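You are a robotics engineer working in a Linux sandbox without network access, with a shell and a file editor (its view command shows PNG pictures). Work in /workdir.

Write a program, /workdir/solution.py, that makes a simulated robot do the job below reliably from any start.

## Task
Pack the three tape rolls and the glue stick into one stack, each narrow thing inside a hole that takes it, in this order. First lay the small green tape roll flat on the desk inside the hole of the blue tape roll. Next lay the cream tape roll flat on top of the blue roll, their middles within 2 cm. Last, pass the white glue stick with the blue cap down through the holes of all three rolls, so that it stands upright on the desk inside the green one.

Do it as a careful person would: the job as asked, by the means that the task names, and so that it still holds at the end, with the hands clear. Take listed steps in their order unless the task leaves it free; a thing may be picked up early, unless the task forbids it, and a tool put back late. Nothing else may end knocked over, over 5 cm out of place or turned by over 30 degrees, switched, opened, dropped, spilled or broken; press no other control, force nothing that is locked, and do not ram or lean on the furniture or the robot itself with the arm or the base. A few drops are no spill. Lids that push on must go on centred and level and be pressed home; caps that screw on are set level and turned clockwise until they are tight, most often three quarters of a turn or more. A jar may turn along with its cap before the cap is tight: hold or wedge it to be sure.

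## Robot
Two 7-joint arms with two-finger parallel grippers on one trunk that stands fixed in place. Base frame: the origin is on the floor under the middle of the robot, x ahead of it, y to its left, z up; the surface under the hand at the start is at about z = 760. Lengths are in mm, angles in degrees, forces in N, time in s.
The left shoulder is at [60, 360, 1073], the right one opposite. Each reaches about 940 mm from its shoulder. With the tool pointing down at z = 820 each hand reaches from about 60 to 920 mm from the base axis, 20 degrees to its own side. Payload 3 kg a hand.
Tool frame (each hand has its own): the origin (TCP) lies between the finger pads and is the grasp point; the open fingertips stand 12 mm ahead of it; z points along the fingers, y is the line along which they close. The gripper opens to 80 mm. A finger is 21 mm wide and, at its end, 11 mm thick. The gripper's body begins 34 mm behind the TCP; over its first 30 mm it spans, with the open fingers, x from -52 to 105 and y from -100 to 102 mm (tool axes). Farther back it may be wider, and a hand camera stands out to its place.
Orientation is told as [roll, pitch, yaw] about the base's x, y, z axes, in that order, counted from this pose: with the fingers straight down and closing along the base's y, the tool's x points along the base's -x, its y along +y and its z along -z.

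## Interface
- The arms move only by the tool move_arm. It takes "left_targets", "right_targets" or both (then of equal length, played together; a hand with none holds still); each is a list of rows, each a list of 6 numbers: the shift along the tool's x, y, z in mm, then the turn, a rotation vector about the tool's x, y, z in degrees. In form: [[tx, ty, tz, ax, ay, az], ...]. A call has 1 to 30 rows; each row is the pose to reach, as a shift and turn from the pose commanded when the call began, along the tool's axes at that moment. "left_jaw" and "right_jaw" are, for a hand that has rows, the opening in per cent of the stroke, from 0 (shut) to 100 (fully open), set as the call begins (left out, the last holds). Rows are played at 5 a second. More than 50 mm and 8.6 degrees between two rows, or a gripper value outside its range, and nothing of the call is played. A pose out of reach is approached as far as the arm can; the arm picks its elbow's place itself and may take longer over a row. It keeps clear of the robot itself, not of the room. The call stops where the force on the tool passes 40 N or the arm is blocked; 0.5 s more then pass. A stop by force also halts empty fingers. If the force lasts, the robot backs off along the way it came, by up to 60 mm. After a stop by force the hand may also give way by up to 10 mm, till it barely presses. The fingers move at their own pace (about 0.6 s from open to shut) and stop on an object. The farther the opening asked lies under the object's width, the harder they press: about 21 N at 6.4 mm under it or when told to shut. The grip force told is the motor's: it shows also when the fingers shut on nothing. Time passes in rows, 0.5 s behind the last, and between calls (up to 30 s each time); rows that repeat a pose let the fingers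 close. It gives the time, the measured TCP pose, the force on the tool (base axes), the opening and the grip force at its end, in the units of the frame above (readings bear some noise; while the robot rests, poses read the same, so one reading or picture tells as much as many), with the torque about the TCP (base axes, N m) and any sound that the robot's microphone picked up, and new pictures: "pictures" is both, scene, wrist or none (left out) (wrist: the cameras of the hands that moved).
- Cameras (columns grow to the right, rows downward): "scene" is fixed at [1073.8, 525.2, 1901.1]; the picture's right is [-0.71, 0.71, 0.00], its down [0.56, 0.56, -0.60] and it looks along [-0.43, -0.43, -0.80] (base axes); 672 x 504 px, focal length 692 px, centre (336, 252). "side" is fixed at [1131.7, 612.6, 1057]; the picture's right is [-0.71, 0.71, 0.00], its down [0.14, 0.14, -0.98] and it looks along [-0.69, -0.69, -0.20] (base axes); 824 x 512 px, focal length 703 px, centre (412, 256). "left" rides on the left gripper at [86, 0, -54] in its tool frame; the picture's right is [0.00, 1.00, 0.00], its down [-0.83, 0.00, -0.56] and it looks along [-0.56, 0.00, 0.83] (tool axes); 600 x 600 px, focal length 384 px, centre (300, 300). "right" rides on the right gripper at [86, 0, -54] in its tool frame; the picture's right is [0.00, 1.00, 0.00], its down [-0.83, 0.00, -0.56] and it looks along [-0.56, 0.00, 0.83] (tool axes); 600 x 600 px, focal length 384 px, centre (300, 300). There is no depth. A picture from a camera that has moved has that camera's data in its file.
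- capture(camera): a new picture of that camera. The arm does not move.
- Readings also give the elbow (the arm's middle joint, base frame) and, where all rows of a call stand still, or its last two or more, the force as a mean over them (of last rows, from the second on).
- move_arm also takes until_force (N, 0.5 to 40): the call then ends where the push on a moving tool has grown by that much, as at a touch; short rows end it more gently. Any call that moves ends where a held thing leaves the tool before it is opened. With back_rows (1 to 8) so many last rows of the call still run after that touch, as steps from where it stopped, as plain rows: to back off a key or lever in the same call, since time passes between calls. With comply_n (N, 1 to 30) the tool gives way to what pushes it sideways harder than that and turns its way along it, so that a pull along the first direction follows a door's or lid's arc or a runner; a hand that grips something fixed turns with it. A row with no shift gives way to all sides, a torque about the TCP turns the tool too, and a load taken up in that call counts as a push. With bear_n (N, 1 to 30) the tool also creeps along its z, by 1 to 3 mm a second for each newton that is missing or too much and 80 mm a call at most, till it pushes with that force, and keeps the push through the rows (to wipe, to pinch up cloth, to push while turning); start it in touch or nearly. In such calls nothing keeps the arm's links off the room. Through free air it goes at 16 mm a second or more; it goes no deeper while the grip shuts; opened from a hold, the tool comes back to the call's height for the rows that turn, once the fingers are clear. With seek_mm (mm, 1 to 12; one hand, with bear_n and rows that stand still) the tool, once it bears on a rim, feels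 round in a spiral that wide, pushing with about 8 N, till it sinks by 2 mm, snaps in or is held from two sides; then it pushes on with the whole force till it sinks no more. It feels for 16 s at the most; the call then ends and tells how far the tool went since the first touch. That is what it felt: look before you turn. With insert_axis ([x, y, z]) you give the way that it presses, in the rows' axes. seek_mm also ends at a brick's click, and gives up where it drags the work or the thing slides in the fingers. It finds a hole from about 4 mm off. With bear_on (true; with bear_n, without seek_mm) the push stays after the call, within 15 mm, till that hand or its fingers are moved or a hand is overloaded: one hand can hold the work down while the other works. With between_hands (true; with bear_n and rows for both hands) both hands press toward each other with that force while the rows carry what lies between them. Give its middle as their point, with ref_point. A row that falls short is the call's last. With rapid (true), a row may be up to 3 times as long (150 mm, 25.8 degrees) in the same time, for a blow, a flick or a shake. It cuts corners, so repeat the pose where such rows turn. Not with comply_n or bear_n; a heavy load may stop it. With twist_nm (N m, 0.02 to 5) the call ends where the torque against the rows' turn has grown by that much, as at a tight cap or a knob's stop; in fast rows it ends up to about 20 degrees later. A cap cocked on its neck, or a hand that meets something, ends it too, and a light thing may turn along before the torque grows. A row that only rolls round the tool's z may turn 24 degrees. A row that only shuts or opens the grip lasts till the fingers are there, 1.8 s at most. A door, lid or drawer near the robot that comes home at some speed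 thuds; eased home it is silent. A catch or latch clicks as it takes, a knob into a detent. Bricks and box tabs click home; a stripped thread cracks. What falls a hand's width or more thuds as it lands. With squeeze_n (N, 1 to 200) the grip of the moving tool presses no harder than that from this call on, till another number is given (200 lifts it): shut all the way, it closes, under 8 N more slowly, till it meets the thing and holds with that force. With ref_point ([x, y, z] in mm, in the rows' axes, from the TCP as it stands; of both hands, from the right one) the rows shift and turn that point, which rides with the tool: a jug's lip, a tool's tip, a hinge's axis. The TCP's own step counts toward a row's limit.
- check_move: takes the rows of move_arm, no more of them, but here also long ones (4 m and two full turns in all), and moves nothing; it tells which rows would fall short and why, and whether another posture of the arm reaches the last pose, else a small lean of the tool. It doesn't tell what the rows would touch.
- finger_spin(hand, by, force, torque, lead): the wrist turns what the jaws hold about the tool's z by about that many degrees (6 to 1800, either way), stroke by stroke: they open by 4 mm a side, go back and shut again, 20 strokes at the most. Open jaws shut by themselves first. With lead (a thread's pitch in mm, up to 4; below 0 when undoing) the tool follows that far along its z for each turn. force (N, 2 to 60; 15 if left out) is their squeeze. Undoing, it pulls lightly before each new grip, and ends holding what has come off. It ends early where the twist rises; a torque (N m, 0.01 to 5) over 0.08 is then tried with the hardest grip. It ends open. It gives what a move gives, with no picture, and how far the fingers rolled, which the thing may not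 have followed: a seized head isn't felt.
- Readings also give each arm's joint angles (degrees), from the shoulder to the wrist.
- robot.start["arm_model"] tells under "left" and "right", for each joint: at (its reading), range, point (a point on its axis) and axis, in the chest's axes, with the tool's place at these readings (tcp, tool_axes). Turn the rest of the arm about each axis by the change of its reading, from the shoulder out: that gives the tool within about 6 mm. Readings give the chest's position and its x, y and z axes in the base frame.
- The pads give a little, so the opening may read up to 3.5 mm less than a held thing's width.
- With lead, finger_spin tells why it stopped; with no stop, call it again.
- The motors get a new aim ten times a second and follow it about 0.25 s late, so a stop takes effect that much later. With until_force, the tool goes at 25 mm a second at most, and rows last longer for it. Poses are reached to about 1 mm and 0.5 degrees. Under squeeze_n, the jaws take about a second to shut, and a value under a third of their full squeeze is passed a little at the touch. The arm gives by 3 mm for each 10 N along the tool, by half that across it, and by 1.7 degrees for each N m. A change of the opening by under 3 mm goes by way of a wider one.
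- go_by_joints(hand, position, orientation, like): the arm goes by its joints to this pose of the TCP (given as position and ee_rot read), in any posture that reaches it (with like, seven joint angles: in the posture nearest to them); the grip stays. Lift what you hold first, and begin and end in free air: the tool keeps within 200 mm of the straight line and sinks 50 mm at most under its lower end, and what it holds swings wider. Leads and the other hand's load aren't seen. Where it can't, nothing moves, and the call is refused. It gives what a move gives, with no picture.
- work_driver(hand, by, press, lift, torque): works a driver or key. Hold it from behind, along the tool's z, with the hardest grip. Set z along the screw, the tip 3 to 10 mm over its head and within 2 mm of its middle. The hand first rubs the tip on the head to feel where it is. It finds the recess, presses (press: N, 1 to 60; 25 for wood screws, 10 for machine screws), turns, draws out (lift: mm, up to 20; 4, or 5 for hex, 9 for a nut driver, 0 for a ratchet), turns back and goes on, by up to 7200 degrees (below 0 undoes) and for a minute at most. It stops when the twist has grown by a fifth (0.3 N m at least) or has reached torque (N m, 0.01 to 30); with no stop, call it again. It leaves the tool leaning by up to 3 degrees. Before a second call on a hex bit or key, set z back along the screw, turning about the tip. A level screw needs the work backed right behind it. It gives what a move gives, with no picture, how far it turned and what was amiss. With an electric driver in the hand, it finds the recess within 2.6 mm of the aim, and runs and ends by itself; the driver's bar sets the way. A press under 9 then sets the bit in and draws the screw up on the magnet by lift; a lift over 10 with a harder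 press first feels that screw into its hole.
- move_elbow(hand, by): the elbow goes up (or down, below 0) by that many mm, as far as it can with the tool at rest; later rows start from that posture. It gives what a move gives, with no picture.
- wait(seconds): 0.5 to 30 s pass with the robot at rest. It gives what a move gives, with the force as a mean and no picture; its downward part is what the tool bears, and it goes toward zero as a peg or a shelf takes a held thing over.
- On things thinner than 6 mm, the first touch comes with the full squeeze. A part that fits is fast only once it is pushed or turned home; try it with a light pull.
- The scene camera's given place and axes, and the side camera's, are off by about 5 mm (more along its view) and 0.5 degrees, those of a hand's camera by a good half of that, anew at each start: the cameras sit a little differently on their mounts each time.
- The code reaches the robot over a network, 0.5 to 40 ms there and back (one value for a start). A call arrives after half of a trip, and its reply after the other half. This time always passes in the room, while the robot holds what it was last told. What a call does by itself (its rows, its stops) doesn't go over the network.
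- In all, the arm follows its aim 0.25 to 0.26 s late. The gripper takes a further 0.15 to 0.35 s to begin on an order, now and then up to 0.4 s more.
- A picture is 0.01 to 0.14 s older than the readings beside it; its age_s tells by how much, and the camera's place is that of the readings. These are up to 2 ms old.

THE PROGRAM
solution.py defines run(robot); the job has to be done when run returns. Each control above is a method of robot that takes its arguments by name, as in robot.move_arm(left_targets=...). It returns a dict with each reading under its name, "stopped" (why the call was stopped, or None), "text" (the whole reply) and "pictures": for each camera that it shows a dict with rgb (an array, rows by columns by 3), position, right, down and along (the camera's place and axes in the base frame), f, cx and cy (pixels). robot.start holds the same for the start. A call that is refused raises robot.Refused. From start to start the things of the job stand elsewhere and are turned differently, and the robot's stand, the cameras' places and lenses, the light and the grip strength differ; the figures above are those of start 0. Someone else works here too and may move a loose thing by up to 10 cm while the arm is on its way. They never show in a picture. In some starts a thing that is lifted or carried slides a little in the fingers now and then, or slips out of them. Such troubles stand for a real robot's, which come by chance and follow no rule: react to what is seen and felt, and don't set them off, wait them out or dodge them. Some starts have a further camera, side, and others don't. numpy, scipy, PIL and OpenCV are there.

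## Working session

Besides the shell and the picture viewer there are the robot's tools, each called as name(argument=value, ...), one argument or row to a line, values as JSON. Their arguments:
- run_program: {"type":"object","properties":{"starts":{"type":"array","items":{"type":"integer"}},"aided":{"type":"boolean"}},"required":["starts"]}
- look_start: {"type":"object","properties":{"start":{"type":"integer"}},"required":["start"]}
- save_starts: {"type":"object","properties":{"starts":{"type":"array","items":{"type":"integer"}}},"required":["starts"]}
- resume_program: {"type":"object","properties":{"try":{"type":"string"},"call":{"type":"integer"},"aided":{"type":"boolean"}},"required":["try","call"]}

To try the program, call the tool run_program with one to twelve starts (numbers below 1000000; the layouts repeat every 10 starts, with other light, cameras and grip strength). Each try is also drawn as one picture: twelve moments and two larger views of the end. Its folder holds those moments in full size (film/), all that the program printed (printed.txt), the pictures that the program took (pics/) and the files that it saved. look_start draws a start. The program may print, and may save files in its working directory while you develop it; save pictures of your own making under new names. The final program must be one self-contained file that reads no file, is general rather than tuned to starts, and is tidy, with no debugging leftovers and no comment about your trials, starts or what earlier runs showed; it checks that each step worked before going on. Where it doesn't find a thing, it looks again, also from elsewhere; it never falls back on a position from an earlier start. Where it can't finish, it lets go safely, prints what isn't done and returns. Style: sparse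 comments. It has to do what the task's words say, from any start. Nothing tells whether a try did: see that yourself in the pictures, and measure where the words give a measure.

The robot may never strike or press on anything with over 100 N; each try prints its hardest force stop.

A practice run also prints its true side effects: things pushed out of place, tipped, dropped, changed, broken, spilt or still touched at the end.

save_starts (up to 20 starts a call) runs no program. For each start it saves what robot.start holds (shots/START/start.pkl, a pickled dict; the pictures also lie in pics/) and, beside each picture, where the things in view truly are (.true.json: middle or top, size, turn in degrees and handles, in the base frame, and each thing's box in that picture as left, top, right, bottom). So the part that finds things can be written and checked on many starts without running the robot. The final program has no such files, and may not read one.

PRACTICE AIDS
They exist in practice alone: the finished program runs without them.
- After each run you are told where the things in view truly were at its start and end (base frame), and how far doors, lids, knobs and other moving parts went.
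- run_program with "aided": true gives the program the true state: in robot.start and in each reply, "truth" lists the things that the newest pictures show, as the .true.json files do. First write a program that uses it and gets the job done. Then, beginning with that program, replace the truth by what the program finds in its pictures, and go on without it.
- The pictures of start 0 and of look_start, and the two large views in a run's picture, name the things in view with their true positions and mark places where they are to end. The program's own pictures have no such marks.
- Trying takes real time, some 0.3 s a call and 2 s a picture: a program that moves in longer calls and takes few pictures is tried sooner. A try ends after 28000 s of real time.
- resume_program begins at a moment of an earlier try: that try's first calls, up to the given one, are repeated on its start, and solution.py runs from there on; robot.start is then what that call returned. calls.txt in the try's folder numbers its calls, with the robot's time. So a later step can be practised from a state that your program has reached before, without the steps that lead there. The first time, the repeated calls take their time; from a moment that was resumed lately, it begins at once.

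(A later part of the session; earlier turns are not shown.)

run_program(
  starts=[100,101,102,103,104],
)

```text
start 100: the program ran to its end; ended at 159 s after 99 calls; force stops 0; side effects: none; picture: runs/016_start100/film.png
truly, at the start (base frame, mm): insulating tape middle [626.0, 286.0, 769.0], turned 1.0 degrees; desk top top [950.0, -150.0, 760.0], turned -90.0 degrees; masking tape middle [619.0, -430.0, 772.0], turned -31.0 degrees; masking tape middle [620.0, -161.0, 772.0], turned -90.0 degrees; glue stick middle [777.0, 155.0, 808.0], turned 10.0 degrees; sponge middle [855.0, 220.0, 776.0]; usb stick middle [835.0, -435.0, 764.0], turned -70.0 degrees; art brush middle [828.0, -220.0, 765.0], turned -88.0 degrees; folded cleaning cloth middle [920.0, 390.0, 770.0], turned -86.0 degrees; sanding block middle [965.0, 220.0, 776.0], turned -10.0 degrees; bench scale tare button middle [849.0, -5.0, 779.0], slid to -0.0 (shut 0.0, open 2.0); marker pen middle [855.0, -200.0, 769.0], turned -93.0 degrees; brass nozzle middle [907.0, -435.0, 769.0], turned -90.0 degrees; printed enclosure middle [915.0, -330.0, 771.0], turned -90.0 degrees; bench scale middle [935.0, 50.0, 769.0], turned -90.0 degrees; nozzle dish middle [920.0, -435.0, 767.0], turned 0.0 degrees
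truly, at the end (base frame, mm): insulating tape middle [619.0, -161.0, 769.0], turned 2.0 degrees; desk top top [950.0, -150.0, 760.0], turned -90.0 degrees; masking tape middle [619.0, -160.0, 797.0], turned -31.0 degrees; masking tape middle [620.0, -161.0, 772.0], turned -90.0 degrees; glue stick middle [621.0, -161.0, 808.0], turned 9.0 degrees
truly, parts that move: bench scale tare button slides from 0 (shut) to 2 (open) mm: -0 at the start, -0 to -0 on the way, -0 at the end; dryer start key slides from 0 (shut) to 2 (open) mm: -0 at the start, -0 to -0 on the way, -0 at the end; dryer dial turns from 0 (shut) to 120 (open) degrees: 0 at the start, 0 to 0 on the way, 0 at the end; top cabinet drawer slides from 0 (shut) to 335 (open) mm: 0 at the start, 0 to 0 on the way, 0 at the end; second cabinet drawer slides from 0 (shut) to 335 (open) mm: 0 at the start, 0 to 0 on the way, 0 at the end
Done: the rolls are stacked and the glue stick stands inside them.

start 101: the program ran to its end; ended at 174 s after 114 calls; force stops 0; side effects: none; picture: runs/016_start101/film.png
truly, at the start (base frame, mm): insulating tape middle [541.0, 46.0, 769.0], turned 146.0 degrees; desk top top [900.0, -150.0, 760.0], turned -90.0 degrees; masking tape middle [627.0, -390.0, 772.0], turned 104.0 degrees; masking tape middle [597.0, -82.0, 772.0], turned -90.0 degrees; glue stick middle [583.0, 178.0, 808.0], turned 60.0 degrees; usb stick middle [785.0, -435.0, 764.0], turned -70.0 degrees; art brush middle [778.0, -220.0, 765.0], turned -88.0 degrees; sponge middle [805.0, 220.0, 776.0]; marker pen middle [805.0, -200.0, 769.0], turned -93.0 degrees; printed enclosure middle [865.0, -330.0, 771.0], turned -90.0 degrees; brass nozzle middle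 [857.0, -435.0, 769.0], turned -90.0 degrees; bench scale tare button middle [799.0, -5.0, 779.0], slid to -0.0 (shut 0.0, open 2.0); nozzle dish middle [870.0, -435.0, 767.0], turned 0.0 degrees; printed plaque middle [862.0, -215.0, 767.0], turned -90.0 degrees; brass nozzle middle [881.0, -435.0, 769.0], turned -90.0 degrees; bench scale middle [885.0, 50.0, 769.0], turned -90.0 degrees
truly, at the end (base frame, mm): insulating tape middle [595.0, -81.0, 769.0], turned 149.0 degrees; desk top top [900.0, -150.0, 760.0], turned -90.0 degrees; masking tape middle [596.0, -82.0, 797.0], turned 104.0 degrees; masking tape middle [597.0, -82.0, 772.0], turned -90.0 degrees; glue stick middle [595.0, -81.0, 808.0], turned 59.0 degrees; usb stick middle [785.0, -435.0, 764.0], turned -70.0 degrees
truly, parts that move: bench scale tare button slides from 0 (shut) to 2 (open) mm: -0 at the start, -0 to -0 on the way, -0 at the end; dryer dial turns from 0 (shut) to 120 (open) degrees: 0 at the start, 0 to 0 on the way, 0 at the end; dryer start key slides from 0 (shut) to 2 (open) mm: -0 at the start, -0 to -0 on the way, -0 at the end; top cabinet drawer slides from 0 (shut) to 335 (open) mm: 0 at the start, 0 to 0 on the way, 0 at the end
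Trying again: the green roll isn't seen where it was.
Done: the rolls are stacked and the glue stick stands inside them.

start 102: the program ran to its end; ended at 163 s after 97 calls; force stops 0; side effects: none; picture: runs/016_start102/film.png
truly, at the start (base frame, mm): insulating tape middle [621.0, 50.0, 769.0], turned 91.0 degrees; desk top top [900.0, -100.0, 760.0], turned -90.0 degrees; masking tape middle [603.0, -345.0, 772.0], turned 171.0 degrees; masking tape middle [654.0, -85.0, 772.0], turned -90.0 degrees; glue stick middle [701.0, 289.0, 808.0], turned -101.0 degrees; art brush middle [778.0, -170.0, 765.0], turned -88.0 degrees; usb stick middle [785.0, -385.0, 764.0], turned -70.0 degrees; marker pen middle [805.0, -150.0, 769.0], turned -93.0 degrees; printed enclosure middle [865.0, -280.0, 771.0], turned -90.0 degrees; sponge middle [805.0, 270.0, 776.0]; printed plaque middle [862.0, -165.0, 767.0], turned -90.0 degrees; brass nozzle middle [857.0, -385.0, 769.0], turned -90.0 degrees; filler tin lid middle [798.0, -35.0, 762.0], turned -65.0 degrees; nozzle dish middle [870.0, -385.0, 767.0], turned 0.0 degrees; bench scale tare button middle [799.0, 45.0, 779.0], slid to -0.0 (shut 0.0, open 2.0); brass nozzle middle [881.0, -385.0, 769.0], turned -90.0 degrees
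truly, at the end (base frame, mm): insulating tape middle [653.0, -88.0, 769.0], turned 94.0 degrees; desk top top [900.0, -100.0, 760.0], turned -90.0 degrees; masking tape middle [652.0, -85.0, 797.0], turned 172.0 degrees; masking tape middle [654.0, -85.0, 772.0], turned -90.0 degrees; glue stick middle [652.0, -88.0, 808.0], turned -101.0 degrees; small printer dial middle [615.0, -791.0, 803.0], turned to 0.0 degrees (shut 0.0, open 120.0); usb stick middle [785.0, -385.0, 764.0], turned -70.0 degrees
truly, parts that move: bench scale tare button slides from 0 (shut) to 2 (open) mm: -0 at the start, -0 to -0 on the way, -0 at the end; dryer start key slides from 0 (shut) to 2 (open) mm: -0 at the start, -0 to -0 on the way, -0 at the end; dryer dial turns from 0 (shut) to 120 (open) degrees: 0 at the start, 0 to 0 on the way, 0 at the end; small printer dial turns from 0 (shut) to 120 (open) degrees: 0 at the start, 0 to 0 on the way, 0 at the end
Done: the rolls are stacked and the glue stick stands inside them.

start 103: the program ran to its end; ended at 192 s after 119 calls; force stops 0; side effects: none; picture: runs/016_start103/film.png
truly, at the start (base frame, mm): insulating tape middle [694.0, 62.0, 769.0], turned 11.0 degrees; desk top top [900.0, -200.0, 760.0], turned -90.0 degrees; masking tape middle [578.0, -547.0, 772.0], turned 0.0 degrees; masking tape middle [615.0, -159.0, 772.0], turned -90.0 degrees; glue stick middle [644.0, -53.0, 808.0], turned -23.0 degrees; art brush middle [778.0, -270.0, 765.0], turned -88.0 degrees; usb stick middle [785.0, -485.0, 764.0], turned -70.0 degrees; marker pen middle [805.0, -250.0, 769.0], turned -93.0 degrees; bench scale tare button middle [799.0, -55.0, 779.0], slid to -0.0 (shut 0.0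, open 2.0); sponge middle [805.0, 170.0, 776.0]
truly, at the end (base frame, mm): insulating tape middle [615.0, -159.0, 769.0], turned 7.0 degrees; desk top top [900.0, -200.0, 760.0], turned -90.0 degrees; masking tape middle [614.0, -159.0, 797.0], turned 0.0 degrees; masking tape middle [615.0, -159.0, 772.0], turned -90.0 degrees; glue stick middle [615.0, -160.0, 808.0], turned -23.0 degrees; usb stick middle [785.0, -485.0, 764.0], turned -70.0 degrees; art brush middle [778.0, -270.0, 765.0], turned -88.0 degrees
truly, parts that move: bench scale tare button slides from 0 (shut) to 2 (open) mm: -0 at the start, -0 to -0 on the way, -0 at the end; dryer dial turns from 0 (shut) to 120 (open) degrees: 0 at the start, 0 to 0 on the way, 0 at the end; small printer spool turntable turns from 0 (shut) to 360 (open) degrees: -0 at the start, -0 to -0 on the way, -0 at the end; dryer start key slides from 0 (shut) to 2 (open) mm: -0 at the start, -0 to -0 on the way, -0 at the end
Trying again: the green roll isn't where it was.
Done: the rolls are stacked and the glue stick stands inside them.

start 104: the program ran to its end; ended at 218 s after 134 calls; force stops 0; side effects: none; picture: runs/016_start104/film.png
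truly, at the start (base frame, mm): insulating tape middle [768.0, 1.0, 769.0], turned 2.0 degrees; desk top top [950.0, -200.0, 760.0], turned -90.0 degrees; masking tape middle [700.0, -524.0, 772.0], turned -167.0 degrees; masking tape middle [706.0, -219.0, 772.0], turned -90.0 degrees; glue stick middle [783.0, 158.0, 808.0], turned -4.0 degrees; sponge middle [855.0, 170.0, 776.0]; art brush middle [828.0, -270.0, 765.0], turned -88.0 degrees; usb stick middle [835.0, -485.0, 764.0], turned -70.0 degrees; marker pen middle [855.0, -250.0, 769.0], turned -93.0 degrees; bench scale tare button middle [849.0, -55.0, 779.0], slid to -0.0 (shut 0.0, open 2.0); printed enclosure middle [915.0, -380.0, 771.0], turned -90.0 degrees; filler tin lid middle [848.0, -135.0, 762.0], turned -65.0 degrees; printed plaque middle [912.0, -265.0, 767.0], turned -90.0 degrees; brass nozzle middle [907.0, -485.0, 769.0], turned -90.0 degrees
truly, at the end (base frame, mm): insulating tape middle [706.0, -223.0, 769.0], turned -7.0 degrees; desk top top [950.0, -200.0, 760.0], turned -90.0 degrees; masking tape middle [707.0, -218.0, 797.0], turned -166.0 degrees; masking tape middle [706.0, -219.0, 772.0], turned -90.0 degrees; glue stick middle [705.0, -222.0, 808.0], turned -3.0 degrees
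truly, parts that move: bench scale tare button slides from 0 (shut) to 2 (open) mm: -0 at the start, -0 to -0 on the way, -0 at the end; dryer start key slides from 0 (shut) to 2 (open) mm: -0 at the start, -0 to -0 on the way, -0 at the end; dryer dial turns from 0 (shut) to 120 (open) degrees: 0 at the start, 0 to 0 on the way, 0 at the end; small printer spool turntable turns from 0 (shut) to 360 (open) degrees: -0 at the start, -0 to -0 on the way, -0 at the end; top cabinet drawer slides from 0 (shut) to 335 (open) mm: 0 at the start, 0 to 0 on the way, 0 at the end
Trying again: the green roll isn't where it was.
Done: the rolls are stacked and the glue stick stands inside them.
```

```bash
cd /workdir && md5sum solution.py keep/v1.py && wc -l solution.py && ls runs | tail -10
```

```text
3b5a5b2a8b55a5d0183ff93fa685973b  solution.py
3b5a5b2a8b55a5d0183ff93fa685973b  keep/v1.py
1227 solution.py
015_start31
015_start32
015_start33
015_start34
015_start35
016_start100
016_start101
016_start102
016_start103
016_start104
```

```bash
cd /workdir && sed -n 1,420p solution.py
```

```text
"""Nest three tape rolls and a glue stick in one stack. Lengths in mm, angles in degrees."""
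from collections import Counter, namedtuple
from itertools import product

import cv2
import numpy as np
from scipy import ndimage
from scipy.optimize import least_squares
from scipy.spatial.distance import cdist
from scipy.spatial.transform import Rotation

DESK = 760.0
UP = np.array([0.0, 0.0, 1.0])
AREA = ((450.0, 930.0), (-760.0, 520.0))

LABEL = {"blue": "blue roll", "green": "green roll", "cream": "cream roll", "stick": "glue stick"}
Roll = namedtuple("Roll", "outer core hole height")
ROLLS = {
    "blue": Roll(55.5, 41.0, 38.0, 25.0),
    "cream": Roll(55.5, 41.0, 38.0, 25.0),
    "green": Roll(31.0, 20.5, 17.5, 19.0),
}
STICK_LENGTH, STICK_RADIUS = 97.0, 12.4
STICK_BAND = (17.0, 21.0)  # heights of the blue band's edges
CAP = ((60.0, 12.4), (94.5, 12.4), (96.4, 10.0), (97.0, 3.0))  # height and radius

# point: the middle of a roll's top face, or of the stick's foot
Pose = namedtuple("Pose", "point axis quality")


def unit(v):
    v = np.asarray(v, float)
    return v / np.maximum(np.linalg.norm(v, axis=-1, keepdims=True), 1e-9)


def apart(a, b):
    return float(np.hypot(a[0] - b[0], a[1] - b[1]))


def heading(angle):
    return np.array([np.cos(np.radians(angle)), np.sin(np.radians(angle)), 0.0])


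def bearing(v):
    return float(np.degrees(np.arctan2(v[1], v[0])))


def angle_between(a, b):
    return float(np.degrees(np.arccos(np.clip(a @ b, -1, 1))))


def tilt(axis):
    return angle_between(axis, UP)


def spokes(axis, count):
    a = unit(np.cross(axis, np.eye(3)[np.argmin(np.abs(axis))]))
    t = np.linspace(0, 2 * np.pi, count, endpoint=False)[:, None]
    return np.cos(t) * a + np.sin(t) * np.cross(axis, a)


def ramp(x, low, high):
    return np.clip((x - low) / (high - low), 0, 1)


def spin(vector):
    return Rotation.from_rotvec(vector, degrees=True).as_matrix()


def lean_to(axis, start=UP):
    """The rotation vector that takes the start to this axis."""
    return unit(np.cross(start, axis)) * angle_between(start, axis)


def at_height(point, z):
    return np.array([point[0], point[1], z])


def around(point, span):
    return tuple((c - span, c + span) for c in point[:2])


def differ(a, b, shift, turn):
    return np.linalg.norm(a.point - b.point) > shift or angle_between(a.axis, b.axis) > turn


def best(poses):
    return max(filter(None, poses), key=lambda pose: pose.quality, default=None)


class View:
    """A white-balanced picture with its camera's place."""

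    def __init__(self, picture, origin=None, axes=None):
        self.origin = np.array(picture["position"], float) if origin is None else origin
        self.axes = camera_axes(picture) if axes is None else axes
        self.f = picture["f"]
        self.centre = np.array([picture["cx"], picture["cy"]])
        rgb = cv2.GaussianBlur(np.asarray(picture["rgb"], np.float32), (0, 0), 0.7)
        glare = ramp(rgb[..., 1], 235, 250)
        few = rgb[::4, ::4].reshape(-1, 3) + 1
        top = few.max(1)
        grey = few[(few.min(1) > 0.72 * top) & (top > min(np.median(top), 150)) & (top < 250)]
        if len(grey) > 100:
            rgb = rgb / np.median(grey / grey.mean(1, keepdims=True), axis=0)
        r, g, b = rgb.transpose(2, 0, 1)
        light = rgb.mean(2) + 8
        yellow, red = ((r + g) / 2 - b) / light, (r - g) / light
        self.light = light / np.percentile(light[::4, ::4], 80)
        self.edge = {"blue": (b - r) / 100, "green": (g - r) / 60, "cream": -4 * cv2.GaussianBlur(yellow, (0, 0), 1.0)}
        self.paint = {
            "blue": ramp(np.minimum(b - r, 2 * (b - g)) / light, 0.25, 0.5),
            "green": ramp((g - np.maximum(r, b)) / light, 0.05, 0.15),
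            "cream": np.maximum(glare, ramp(yellow, 0.03, 0.08)) * ramp(yellow, 0.36, 0.28)
            * ramp(red, 0.16, 0.1) * ramp(red, -0.09, -0.04) * ramp(self.light, 0.4, 0.6),
            "card": ramp(yellow, 0.16, 0.26) * ramp(red, -0.02, 0.04),
            "white": ramp(np.hypot(yellow, red), 0.22, 0.12) * ramp(self.light, 0.25, 0.45),
        }

    def project(self, points):
        d = (points - self.origin) @ self.axes
        return self.centre + self.f * d[..., :2] / np.maximum(d[..., 2:], 1e-3)

    def rays(self, pixels):
        flat = (pixels - self.centre) / self.f
        return np.concatenate([flat, np.ones_like(flat[..., :1])], -1) @ self.axes.T

    def on_plane(self, pixels, point, normal=UP):
        rays = self.rays(pixels)
        return self.origin + rays * (((point - self.origin) @ normal) / (rays @ normal))[..., None]

    def shows(self, pixels):
        return np.all((pixels > 1) & (pixels < np.array(self.light.shape[::-1]) - 1), axis=-1)

    def read(self, image, pixels):
        return ndimage.map_coordinates(image, [pixels[..., 1] - 0.5, pixels[..., 0] - 0.5], order=1)

    def colour(self, name, points):
        return self.read(self.paint[name], self.project(np.atleast_2d(points)))

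    def trace(self, name, start, end):
        """Where the colour rises most steeply on each line of pixels, and which rises are clear."""
        length = np.linalg.norm(end - start, axis=1)
        count = int(np.clip(4 * length.max(), 12, 240))
        line = start[:, None] + (end - start)[:, None] * np.linspace(0, 1, count)[:, None]
        step = np.maximum(length, 1e-3) / (count - 1)
        slope = ndimage.gaussian_filter1d(
            self.read(self.edge[name], line), 0.7 / np.median(step), axis=1, order=1, mode="nearest")
        rows, peak = np.arange(len(line)), slope.argmax(1)
        rise = slope[rows, peak] / step
        clear = (peak > 0) & (peak < count - 1) & self.shows(start) & self.shows(end)
        return line[rows, peak], clear & (rise > max(0.015, 0.15 * np.percentile(rise, 80)))


def camera_axes(picture):
    return Rotation.from_matrix(np.column_stack([picture[k] for k in ("right", "down", "along")])).as_matrix()


def grid(level, step, area):
    x, y = np.meshgrid(*(np.arange(low, high, step) for low, high in area), indexing="ij")
    return np.stack([x, y, np.full_like(x, level)], -1)


def peaks(score, least, count):
    tops = np.argwhere((score == ndimage.maximum_filter(score, 11)) & (score > least))
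    return sorted(map(tuple, tops), key=lambda at: -score[at])[:count]


def ring_mean(image, step, low, high):
    span = np.arange(-np.ceil(high / step), np.ceil(high / step) + 1) * step
    radius = np.hypot(*np.meshgrid(span, span))
    ring = ((radius >= low) & (radius <= high)).astype(np.float32)
    return cv2.filter2D(image, -1, ring / ring.sum(), borderType=cv2.BORDER_CONSTANT)


def roll_guesses(view, name, level, area):
    """Places on that level where a ring of tape surrounds a card core."""
    roll, step = ROLLS[name], 2.0
    points = grid(level, step, area)
    tape, card = view.colour(name, points), view.colour("card", points)
    score = ring_mean(tape, step, roll.core + 1, roll.outer - 2) - ring_mean(tape, step, roll.core - 9, roll.core - 1)
    score *= 0.3 + ring_mean(card, step, roll.hole - 2, roll.core)
    return [points[at] for at in peaks(score, 0.06, 3)]


def fit_seam(view, name, point, axis, may_tilt, least, reaches):
    """Fit a circle to the seam between a roll's core and its tape."""
    roll, count = ROLLS[name], 96
    across = spokes(axis, 4)[:2]

    def unpack(x):
        return point + x[:3], unit(axis + x[3:] @ across / 50) if may_tilt else axis

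    def misses(x, pixels):
        middle, normal = unpack(x)
        return np.linalg.norm(view.on_plane(pixels, middle, normal) - middle, axis=1) - roll.core

    x = np.zeros(5 if may_tilt else 3)
    grain = np.linalg.norm(point - view.origin) / view.f
    for reach in reaches:
        middle, normal = unpack(x)
        out, reach = spokes(normal, count), max(reach, 2.5 * grain)
        pixels, clear = view.trace(name, view.project(middle + out * (roll.core - reach)),
                                   view.project(middle + out * (roll.core + reach)))
        if clear.sum() < 0.75 * least * count:
            return None
        pixels = pixels[clear]
        x = least_squares(lambda v: np.r_[misses(v, pixels), 0.01 * v], x,
                          loss="cauchy", f_scale=reach / 6, max_nfev=20).x
    middle, normal = unpack(x)
    quality = np.sum(np.abs(misses(x, pixels)) < 0.4 + 0.6 * grain) / count
    out = spokes(normal, count)
    tape = view.colour(name, middle + out * (roll.core + 5)).mean()
    card = max(view.colour("card", middle + out * (roll.core - inset)).mean() for inset in (1.5, 3, 5))
    if quality < least or tape < 0.85 * least or card < 0.12:
        return None
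    return Pose(middle, normal, quality)


def seam_contrast(view, name, pose):
    out, core = spokes(pose.axis, 96), ROLLS[name].core
    card, tape = (view.read(view.edge[name], view.project(pose.point + out * r)) for r in (core - 1.5, core + 1.5))
    return np.mean(tape - card)


def fit_roll(view, name, point, axis=UP, may_tilt=False, least=0.4):
    pose = fit_seam(view, name, point, axis, may_tilt, least, (9, 6, 3, 2))
    if pose and name == "cream":  # the fit may have taken the hole's edge for the pale seam
        nearer = view.origin + (pose.point - view.origin) * ROLLS[name].hole / ROLLS[name].core
        other = fit_seam(view, name, nearer, pose.axis, may_tilt, 0.8 * pose.quality, (1.5, 1.2))
        if other and seam_contrast(view, name, other) > 0.5 * seam_contrast(view, name, pose):
            return other
    return pose


def refit_roll(view, name, point, axis=UP, least=0.4):
    """Fit a roll about the given axis, or tilted from it where that fits clearly better."""
    level = fit_roll(view, name, point, axis, least=least)
    if level and level.quality > 0.85:
        return level
    tilted = fit_roll(view, name, level.point if level else point, axis, True, least + 0.1)
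    if tilted and 4 < angle_between(tilted.axis, axis) < 50 and tilted.quality > 1.2 * (level.quality if level else 0):
        return tilted
    return level


def onto_level(view, pose, level):
    return pose._replace(point=view.on_plane(view.project(pose.point), UP * level))


def find_roll(view, name, area=AREA, raw=False):
    """A roll's pose. Unless raw, one that lies flat is put on the level where it must rest."""
    levels = DESK + ROLLS[name].height + np.array([0, ROLLS["blue"].height])
    slack = max(4, 0.11 * (view.origin[2] - DESK) - 10)
    found = None
    for level in (levels[0], levels[1], levels.mean()):
        for guess in roll_guesses(view, name, level, area):
            pose = refit_roll(view, name, guess)
            if pose and levels[0] - slack < pose.point[2] < levels[1] + 30 + slack:
                found = best([found, pose])
            if found and found.quality > 0.75:
                break
        if found and found.quality > 0.6:
            break
    if found and not raw and tilt(found.axis) < 1:
        for level in levels[::-1] if name == "cream" and found.point[2] > levels.mean() else levels:
            if abs(found.point[2] - level) < slack:
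                return onto_level(view, found, level)
    return found


def outline_stayed(view, name, pose):
    """Whether the roll's foot, on the camera's side, is still where the pose says."""
    out = np.array([heading(bearing(view.origin - pose.point) + a) for a in range(-40, 41, 4)])
    foot, outer = pose.point - UP * ROLLS[name].height, ROLLS[name].outer
    _, clear = view.trace(name, view.project(foot + out * (outer + 6)), view.project(foot + out * (outer - 6)))
    beyond = view.colour(name, foot + out * (outer + 9)).mean()
    return clear.mean() > 0.5 and beyond < 0.2 and view.colour(name, foot + out * (outer - 6)).mean() > 0.3


def facing(view, foot, axis):
    """Unit vectors across the stick: toward the camera, and sideways."""
    side = unit(np.cross(axis, view.origin - foot - 60 * axis))
    return np.cross(side, axis), side


def stick_marks(view, foot, axis):
    """Points on the edges of the cap and the band, with picture directions that lead out of the blue."""
    out = spokes(axis, 32)
    solid = np.concatenate([foot + h * axis + r * out for h, r in CAP])
    hull = cv2.convexHull(view.project(solid).astype(np.float32), returnPoints=False)[:, 0]
    corners, steps = solid[hull], solid[np.roll(hull, -1)] - solid[hull]
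    sides = view.project(corners + steps) - view.project(corners)
    lengths = np.linalg.norm(sides, axis=1) * (np.maximum(hull, np.roll(hull, -1)) >= len(out)) + 1e-6
    along = (np.arange(56) + 0.5) / 56 * lengths.sum()
    k = np.searchsorted(np.cumsum(lengths), along)
    share = 1 - (np.cumsum(lengths)[k] - along) / lengths[k]
    points, normals = [corners[k] + steps[k] * share[:, None]], [unit(sides[k, ::-1] * [1, -1])]
    front, side = facing(view, foot, axis)
    for height, way, count in (STICK_BAND[0], -1, 9), (STICK_BAND[1], 1, 9), (CAP[0][0], -1, 16):
        turn = np.linspace(-1, 1, count)[:, None]
        edge = foot + height * axis + STICK_RADIUS * (np.cos(turn) * front + np.sin(turn) * side)
        pixels = view.project(edge)
        normal = unit((view.project(edge + np.cos(turn) * side - np.sin(turn) * front) - pixels)[:, ::-1] * [1, -1])
        points.append(edge)
        normals.append(normal * np.sign(np.sum(normal * (view.project(edge + way * axis) - pixels), 1))[:, None])
    return np.concatenate(points), np.concatenate(normals)


def fit_stick(view, foot, axis, shifts=np.eye(3), turns=None):
    """Fit the stick's blue edges; it may move along the shifts and about the turns (any, if left out)."""
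    turns = spokes(axis, 4)[:2] if turns is None else np.reshape(turns, (-1, 3))
    grain = np.linalg.norm(foot + 75 * axis - view.origin) / view.f

    def moved(x, points):
        pivot = foot + 75 * axis
        return pivot + (points - pivot) @ spin(x[len(shifts):] @ turns).T + x[:len(shifts)] @ shifts

    def misses(x):
        return np.sum((view.project(moved(x, points)) - pixels) * normals, axis=1)[clear] * grain

    for reach in (8, 6, 4, 2.5, 1.5):
        points, normals = stick_marks(view, foot, axis)
        rim, span = view.project(points), normals * max(reach / grain, 2.5)
        pixels, clear = view.trace("blue", rim + span, rim - span)
        if clear.mean() < 0.3:
            return None
        fit = least_squares(lambda x: np.r_[misses(x), 0.03 * x], np.zeros(len(shifts) + len(turns)),
                            loss="cauchy", f_scale=reach / 6, max_nfev=15)
        foot, tip = moved(fit.x, np.array([foot, foot + axis]))
        axis = tip - foot
    quality = np.sum(np.abs(fit.fun[:clear.sum()]) < 0.4 + 0.6 * grain) / len(clear)
    if quality < 0.4 or stick_likeness(view, foot, axis) < 0.25:
        return None
    return Pose(foot, axis, quality)


def stick_likeness(view, foot, axis):
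    """How well the side that faces the camera shows a blue cap on a white body."""
    front, side = facing(view, foot, axis)

    def mean(name, heights, offsets):
        return np.mean([view.colour(name, foot + h * axis + o) for h in heights for o in offsets], axis=0)

    face = [STICK_RADIUS * v for v in (front, 0.7 * (front + side), 0.7 * (front - side))]
    beside = mean("blue", (70, 85), [side * 19, side * -19])
    return mean("blue", (64, 76, 90), face) * (0.2 + mean("white", (26, 42, 54), face)) * (1 - 0.7 * beside)


def fit_standing(view, foot):
    return fit_stick(view, at_height(foot, DESK), UP, np.eye(3)[:2], ())


def find_standing(view, area=AREA):
    feet = grid(DESK, 3.0, area)
    return best(fit_standing(view, feet[at]) for at in peaks(stick_likeness(view, feet, UP), 0.4, 3))


def fallen_guesses(view, area):
    """Likely poses of a stick that lies, leans or stands on something."""
    axes = np.array([UP] + [np.cos(t) * UP + np.sin(t) * heading(a) for t in np.radians([20, 40, 60, 75, 90, 105])
                            for a in range(0, 360, 12)])
    guesses = []
    for level in DESK + np.array([12.5, 35, 60, 80, 100, 125]):
        points = grid(level, 3.0, area)
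        blue = view.colour("blue", points)
        for at in peaks(ring_mean(blue, 3.0, 0, 12) - ring_mean(blue, 3.0, 22, 32), 0.45, 4):
            near = (slice(max(at[0] - 6, 0), at[0] + 7), slice(max(at[1] - 6, 0), at[1] + 7))
            middle = np.average(points[near].reshape(-1, 3), 0, blue[near].ravel())
            feet = middle - 78 * axes
            score = stick_likeness(view, feet, axes) * (feet[:, 2] > DESK - 6)
            band = [view.colour("blue", feet + h * axes + STICK_RADIUS * facing(view, feet, axes)[0])
                    for h in range(13, 26, 2)]
            score *= 1 + 0.5 * np.max(band, axis=0)
            guesses += [(score[k], feet[k], axes[k]) for k in np.argsort(-score)[:3] if score[k] > 0.5]
    return [guess[1:] for guess in sorted(guesses, key=lambda guess: -guess[0])[:14]]


def find_stick(view, area=AREA, last=None):
    """The stick's pose, tried first as standing on the desk."""
    def fit(foot, axis):
        pose = fit_stick(view, foot, axis)
        floor = DESK - 0.07 * (view.origin[2] - DESK)
        return pose if pose and pose.quality > 0.65 and (pose.point + 50 * pose.axis)[2] > floor else None

    standing = find_standing(view, area)
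    if standing and standing.quality > 0.85:
        return standing
    found = best(fit(pose.point, pose.axis) for pose in (standing, last) if pose)
    if not found or found.quality < 0.8:
        found = best([found] + [fit(*guess) for guess in fallen_guesses(view, area)])
    if not found or standing and standing.quality > found.quality - 0.1:
        return standing
    cap = found.point + 75 * found.axis
    if tilt(found.axis) < 6 and abs(found.point[2] - DESK) < 9:
        return fit_standing(view, found.point) or found
    if abs(found.axis[2]) < 0.25 and cap[2] < DESK + STICK_RADIUS + 10:
        axis = heading(bearing(found.axis))
        cap = view.on_plane(view.project(cap), UP * (DESK + STICK_RADIUS))
        return fit_stick(view, cap - 75 * axis, axis, np.eye(3)[:2], UP) or found
    return found


def find(view, name, area=AREA, last=None):
    return find_stick(view, area, last) if name == "stick" else find_roll(view, name, area)


def find_held(view, name, last, pivot, line):
    """The pose of a held thing, which may have slid down or turned about the fingers' closing line."""
    enough = {"green": 0.55, "cream": 0.48, "stick": 0.85}[name]
    found = None
    for turn, slide in product((0, 12, -12, 24, -24, 36, -36), (0, 9, 18)):
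        point, axis = pivot + spin(line * turn) @ (last.point - pivot) - UP * slide, spin(line * turn) @ last.axis
        pose = fit_stick(view, point, axis) if name == "stick" else refit_roll(view, name, point, axis, 0.3)
        if pose and not differ(pose, last, 60 if name == "stick" else 25, 45):
            found = best([found, pose])
        if found and found.quality > enough:
            break
    return found
```

run_program(
  starts=[105,106,107,108,109],
)

```text
start 105: the program ran to its end; ended at 163 s after 97 calls; force stops 0; side effects: none; picture: runs/017_start105/film.png
truly, at the start (base frame, mm): insulating tape middle [677.0, 127.0, 769.0], turned 32.0 degrees; desk top top [900.0, -100.0, 760.0], turned -90.0 degrees; masking tape middle [604.0, -402.0, 772.0], turned 170.0 degrees; masking tape middle [658.0, -139.0, 772.0], turned -90.0 degrees; glue stick middle [620.0, 290.0, 808.0], turned -70.0 degrees; art brush middle [778.0, -170.0, 765.0], turned -88.0 degrees; bench scale tare button middle [799.0, 45.0, 779.0], slid to -0.0 (shut 0.0, open 2.0); usb stick middle [785.0, -385.0, 764.0], turned -70.0 degrees; sponge middle [805.0, 270.0, 776.0]; marker pen middle [805.0, -150.0, 769.0], turned -93.0 degrees; printed enclosure middle [865.0, -280.0, 771.0], turned -90.0 degrees; filler tin lid middle [798.0, -35.0, 762.0], turned -65.0 degrees; printed plaque middle [862.0, -165.0, 767.0], turned -90.0 degrees; brass nozzle middle [857.0, -385.0, 769.0], turned -90.0 degrees; bench scale middle [885.0, 100.0, 769.0], turned -90.0 degrees; nozzle dish middle [870.0, -385.0, 767.0], turned 0.0 degrees
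truly, at the end (base frame, mm): insulating tape middle [658.0, -143.0, 769.0], turned 36.0 degrees; desk top top [900.0, -100.0, 760.0], turned -90.0 degrees; masking tape middle [658.0, -139.0, 797.0], turned 169.0 degrees; masking tape middle [658.0, -139.0, 772.0], turned -90.0 degrees; glue stick middle [660.0, -144.0, 808.0], turned -77.0 degrees; usb stick middle [785.0, -385.0, 764.0], turned -70.0 degrees
truly, parts that move: bench scale tare button slides from 0 (shut) to 2 (open) mm: -0 at the start, -0 to -0 on the way, -0 at the end; dryer start key slides from 0 (shut) to 2 (open) mm: -0 at the start, -0 to -0 on the way, -0 at the end; dryer dial turns from 0 (shut) to 120 (open) degrees: 0 at the start, 0 to 0 on the way, 0 at the end; top cabinet drawer slides from 0 (shut) to 335 (open) mm: 0 at the start, 0 to 0 on the way, 0 at the end
Done: the rolls are stacked and the glue stick stands inside them.

start 106: the program ran to its end; ended at 179 s after 111 calls; force stops 0; side effects: none; picture: runs/017_start106/film.png
truly, at the start (base frame, mm): insulating tape middle [551.0, -36.0, 769.0], turned -85.0 degrees; desk top top [900.0, -200.0, 760.0], turned -90.0 degrees; masking tape middle [573.0, -325.0, 772.0], turned -134.0 degrees; masking tape middle [689.0, -143.0, 772.0], turned -90.0 degrees; glue stick middle [540.0, 147.0, 808.0], turned 157.0 degrees; sponge middle [805.0, 170.0, 776.0]; usb stick middle [785.0, -485.0, 764.0], turned -70.0 degrees; art brush middle [778.0, -270.0, 765.0], turned -88.0 degrees; bench scale tare button middle [799.0, -55.0, 779.0], slid to -0.0 (shut 0.0, open 2.0); folded cleaning cloth middle [870.0, 340.0, 770.0], turned -86.0 degrees; marker pen middle [805.0, -250.0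, 769.0], turned -93.0 degrees; sanding block middle [915.0, 170.0, 776.0], turned -10.0 degrees; printed enclosure middle [865.0, -380.0, 771.0], turned -90.0 degrees; brass nozzle middle [857.0, -485.0, 769.0], turned -90.0 degrees; bench scale middle [885.0, 0.0, 769.0], turned -90.0 degrees; nozzle dish middle [870.0, -485.0, 767.0], turned 0.0 degrees
truly, at the end (base frame, mm): insulating tape middle [688.0, -143.0, 769.0], turned -99.0 degrees; desk top top [900.0, -200.0, 760.0], turned -90.0 degrees; masking tape middle [690.0, -143.0, 797.0], turned -133.0 degrees; masking tape middle [689.0, -143.0, 772.0], turned -90.0 degrees; glue stick middle [688.0, -144.0, 808.0], turned 157.0 degrees; usb stick middle [785.0, -485.0, 764.0], turned -70.0 degrees; art brush middle [778.0, -270.0, 765.0], turned -88.0 degrees
truly, parts that move: bench scale tare button slides from 0 (shut) to 2 (open) mm: -0 at the start, -0 to -0 on the way, -0 at the end; dryer dial turns from 0 (shut) to 120 (open) degrees: 0 at the start, 0 to 0 on the way, 0 at the end; dryer start key slides from 0 (shut) to 2 (open) mm: -0 at the start, -0 to -0 on the way, -0 at the end; top cabinet drawer slides from 0 (shut) to 335 (open) mm: 0 at the start, 0 to 0 on the way, 0 at the end
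Trying again: the green roll isn't where it was.
Done: the rolls are stacked and the glue stick stands inside them.

start 107: the program ran to its end; ended at 222 s after 151 calls; force stops 0; side effects: none; picture: runs/017_start107/film.png
truly, at the start (base frame, mm): insulating tape middle [762.0, 67.0, 769.0], turned -127.0 degrees; desk top top [950.0, -150.0, 760.0], turned -90.0 degrees; masking tape middle [652.0, -483.0, 772.0], turned -144.0 degrees; masking tape middle [656.0, -267.0, 772.0], turned -90.0 degrees; glue stick middle [660.0, 89.0, 808.0], turned 149.0 degrees; sponge middle [855.0, 220.0, 776.0]; bench scale tare button middle [849.0, -5.0, 779.0], slid to -0.0 (shut 0.0, open 2.0)
truly, at the end (base frame, mm): insulating tape middle [656.0, -267.0, 769.0], turned -127.0 degrees; desk top top [950.0, -150.0, 760.0], turned -90.0 degrees; masking tape middle [655.0, -268.0, 797.0], turned -138.0 degrees; masking tape middle [656.0, -268.0, 772.0], turned -90.0 degrees; glue stick middle [655.0, -267.0, 808.0], turned 149.0 degrees
truly, parts that move: bench scale tare button slides from 0 (shut) to 2 (open) mm: -0 at the start, -0 to -0 on the way, -0 at the end; dryer dial turns from 0 (shut) to 120 (open) degrees: 0 at the start, 0 to 0 on the way, 0 at the end; dryer start key slides from 0 (shut) to 2 (open) mm: -0 at the start, -0 to -0 on the way, -0 at the end; top cabinet drawer slides from 0 (shut) to 335 (open) mm: 0 at the start, 0 to 0 on the way, 0 at the end; small printer spool turntable turns from 0 (shut) to 360 (open) degrees: -0 at the start, -0 to -0 on the way, -0 at the end
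Trying again: the cream roll isn't where it was.
Trying again: the cream roll left the fingers.
Trying again: the cream roll isn't where it was.
Done: the rolls are stacked and the glue stick stands inside them.

start 108: the program ran to its end; ended at 163 s after 103 calls; force stops 0; side effects: none; picture: runs/017_start108/film.png
truly, at the start (base frame, mm): insulating tape middle [541.0, 117.0, 769.0], turned -141.0 degrees; desk top top [900.0, -200.0, 760.0], turned -90.0 degrees; masking tape middle [600.0, -455.0, 772.0], turned 139.0 degrees; masking tape middle [585.0, -19.0, 772.0], turned -90.0 degrees; glue stick middle [691.0, 19.0, 808.0], turned -95.0 degrees; sponge middle [805.0, 170.0, 776.0]; bench scale tare button middle [799.0, -55.0, 779.0], slid to -0.0 (shut 0.0, open 2.0); sanding block middle [915.0, 170.0, 776.0], turned -10.0 degrees; bench scale middle [885.0, 0.0, 769.0], turned -90.0 degrees; folded cleaning cloth middle [870.0, 340.0, 770.0], turned -86.0 degrees; art brush middle [778.0, -270.0, 765.0], turned -88.0 degrees; filler tin lid middle [798.0, -135.0, 762.0], turned -65.0 degrees; marker pen middle [805.0, -250.0, 769.0], turned -93.0 degrees; usb stick middle [785.0, -485.0, 764.0], turned -70.0 degrees; filler tin middle [865.0, -165.0, 771.0], turned -90.0 degrees
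truly, at the end (base frame, mm): insulating tape middle [585.0, -18.0, 769.0], turned -141.0 degrees; desk top top [900.0, -200.0, 760.0], turned -90.0 degrees; masking tape middle [585.0, -19.0, 797.0], turned 135.0 degrees; masking tape middle [585.0, -19.0, 772.0], turned -90.0 degrees; glue stick middle [585.0, -18.0, 808.0], turned -96.0 degrees; usb stick middle [785.0, -485.0, 764.0], turned -70.0 degrees; art brush middle [778.0, -270.0, 765.0], turned -88.0 degrees
truly, parts that move: bench scale tare button slides from 0 (shut) to 2 (open) mm: -0 at the start, -0 to -0 on the way, -0 at the end; dryer dial turns from 0 (shut) to 120 (open) degrees: 0 at the start, 0 to 0 on the way, 0 at the end; top cabinet drawer slides from 0 (shut) to 335 (open) mm: 0 at the start, 0 to 0 on the way, 0 at the end; second cabinet drawer slides from 0 (shut) to 335 (open) mm: 0 at the start, 0 to 0 on the way, 0 at the end; dryer start key slides from 0 (shut) to 2 (open) mm: -0 at the start, -0 to -0 on the way, -0 at the end
Done: the rolls are stacked and the glue stick stands inside them.

start 109: the program ran to its end; ended at 165 s after 99 calls; force stops 0; side effects: none; picture: runs/017_start109/film.png
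truly, at the start (base frame, mm): insulating tape middle [735.0, 220.0, 769.0], turned 133.0 degrees; desk top top [950.0, -150.0, 760.0], turned -90.0 degrees; masking tape middle [680.0, -260.0, 772.0], turned -168.0 degrees; masking tape middle [734.0, -50.0, 772.0], turned -90.0 degrees; glue stick middle [644.0, 234.0, 808.0], turned 61.0 degrees; art brush middle [828.0, -220.0, 765.0], turned -88.0 degrees; sponge middle [855.0, 220.0, 776.0]; marker pen middle [855.0, -200.0, 769.0], turned -93.0 degrees; usb stick middle [835.0, -435.0, 764.0], turned -70.0 degrees; filler tin lid middle [848.0, -85.0, 762.0], turned -65.0 degrees; folded cleaning cloth middle [920.0, 390.0, 770.0], turned -86.0 degrees; printed enclosure middle [915.0, -330.0, 771.0], turned -90.0 degrees; printed plaque middle [912.0, -215.0, 767.0], turned -90.0 degrees; brass nozzle middle [907.0, -435.0, 769.0], turned -90.0 degrees; filler tin middle [915.0, -115.0, 771.0], turned -90.0 degrees; bench scale tare button middle [849.0, -5.0, 779.0], slid to -0.0 (shut 0.0, open 2.0)
truly, at the end (base frame, mm): insulating tape middle [755.0, 33.0, 769.0], turned 104.0 degrees; desk top top [950.0, -150.0, 760.0], turned -90.0 degrees; masking tape middle [755.0, 33.0, 797.0], turned -167.0 degrees; masking tape middle [755.0, 33.0, 772.0], turned -89.0 degrees; glue stick middle [755.0, 33.0, 808.0], turned 61.0 degrees
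truly, parts that move: bench scale tare button slides from 0 (shut) to 2 (open) mm: -0 at the start, -0 to -0 on the way, -0 at the end; dryer start key slides from 0 (shut) to 2 (open) mm: -0 at the start, -0 to -0 on the way, -0 at the end; dryer dial turns from 0 (shut) to 120 (open) degrees: 0 at the start, 0 to 0 on the way, 0 at the end; top cabinet drawer slides from 0 (shut) to 335 (open) mm: 0 at the start, 0 to 0 on the way, 0 at the end
Done: the rolls are stacked and the glue stick stands inside them.
```

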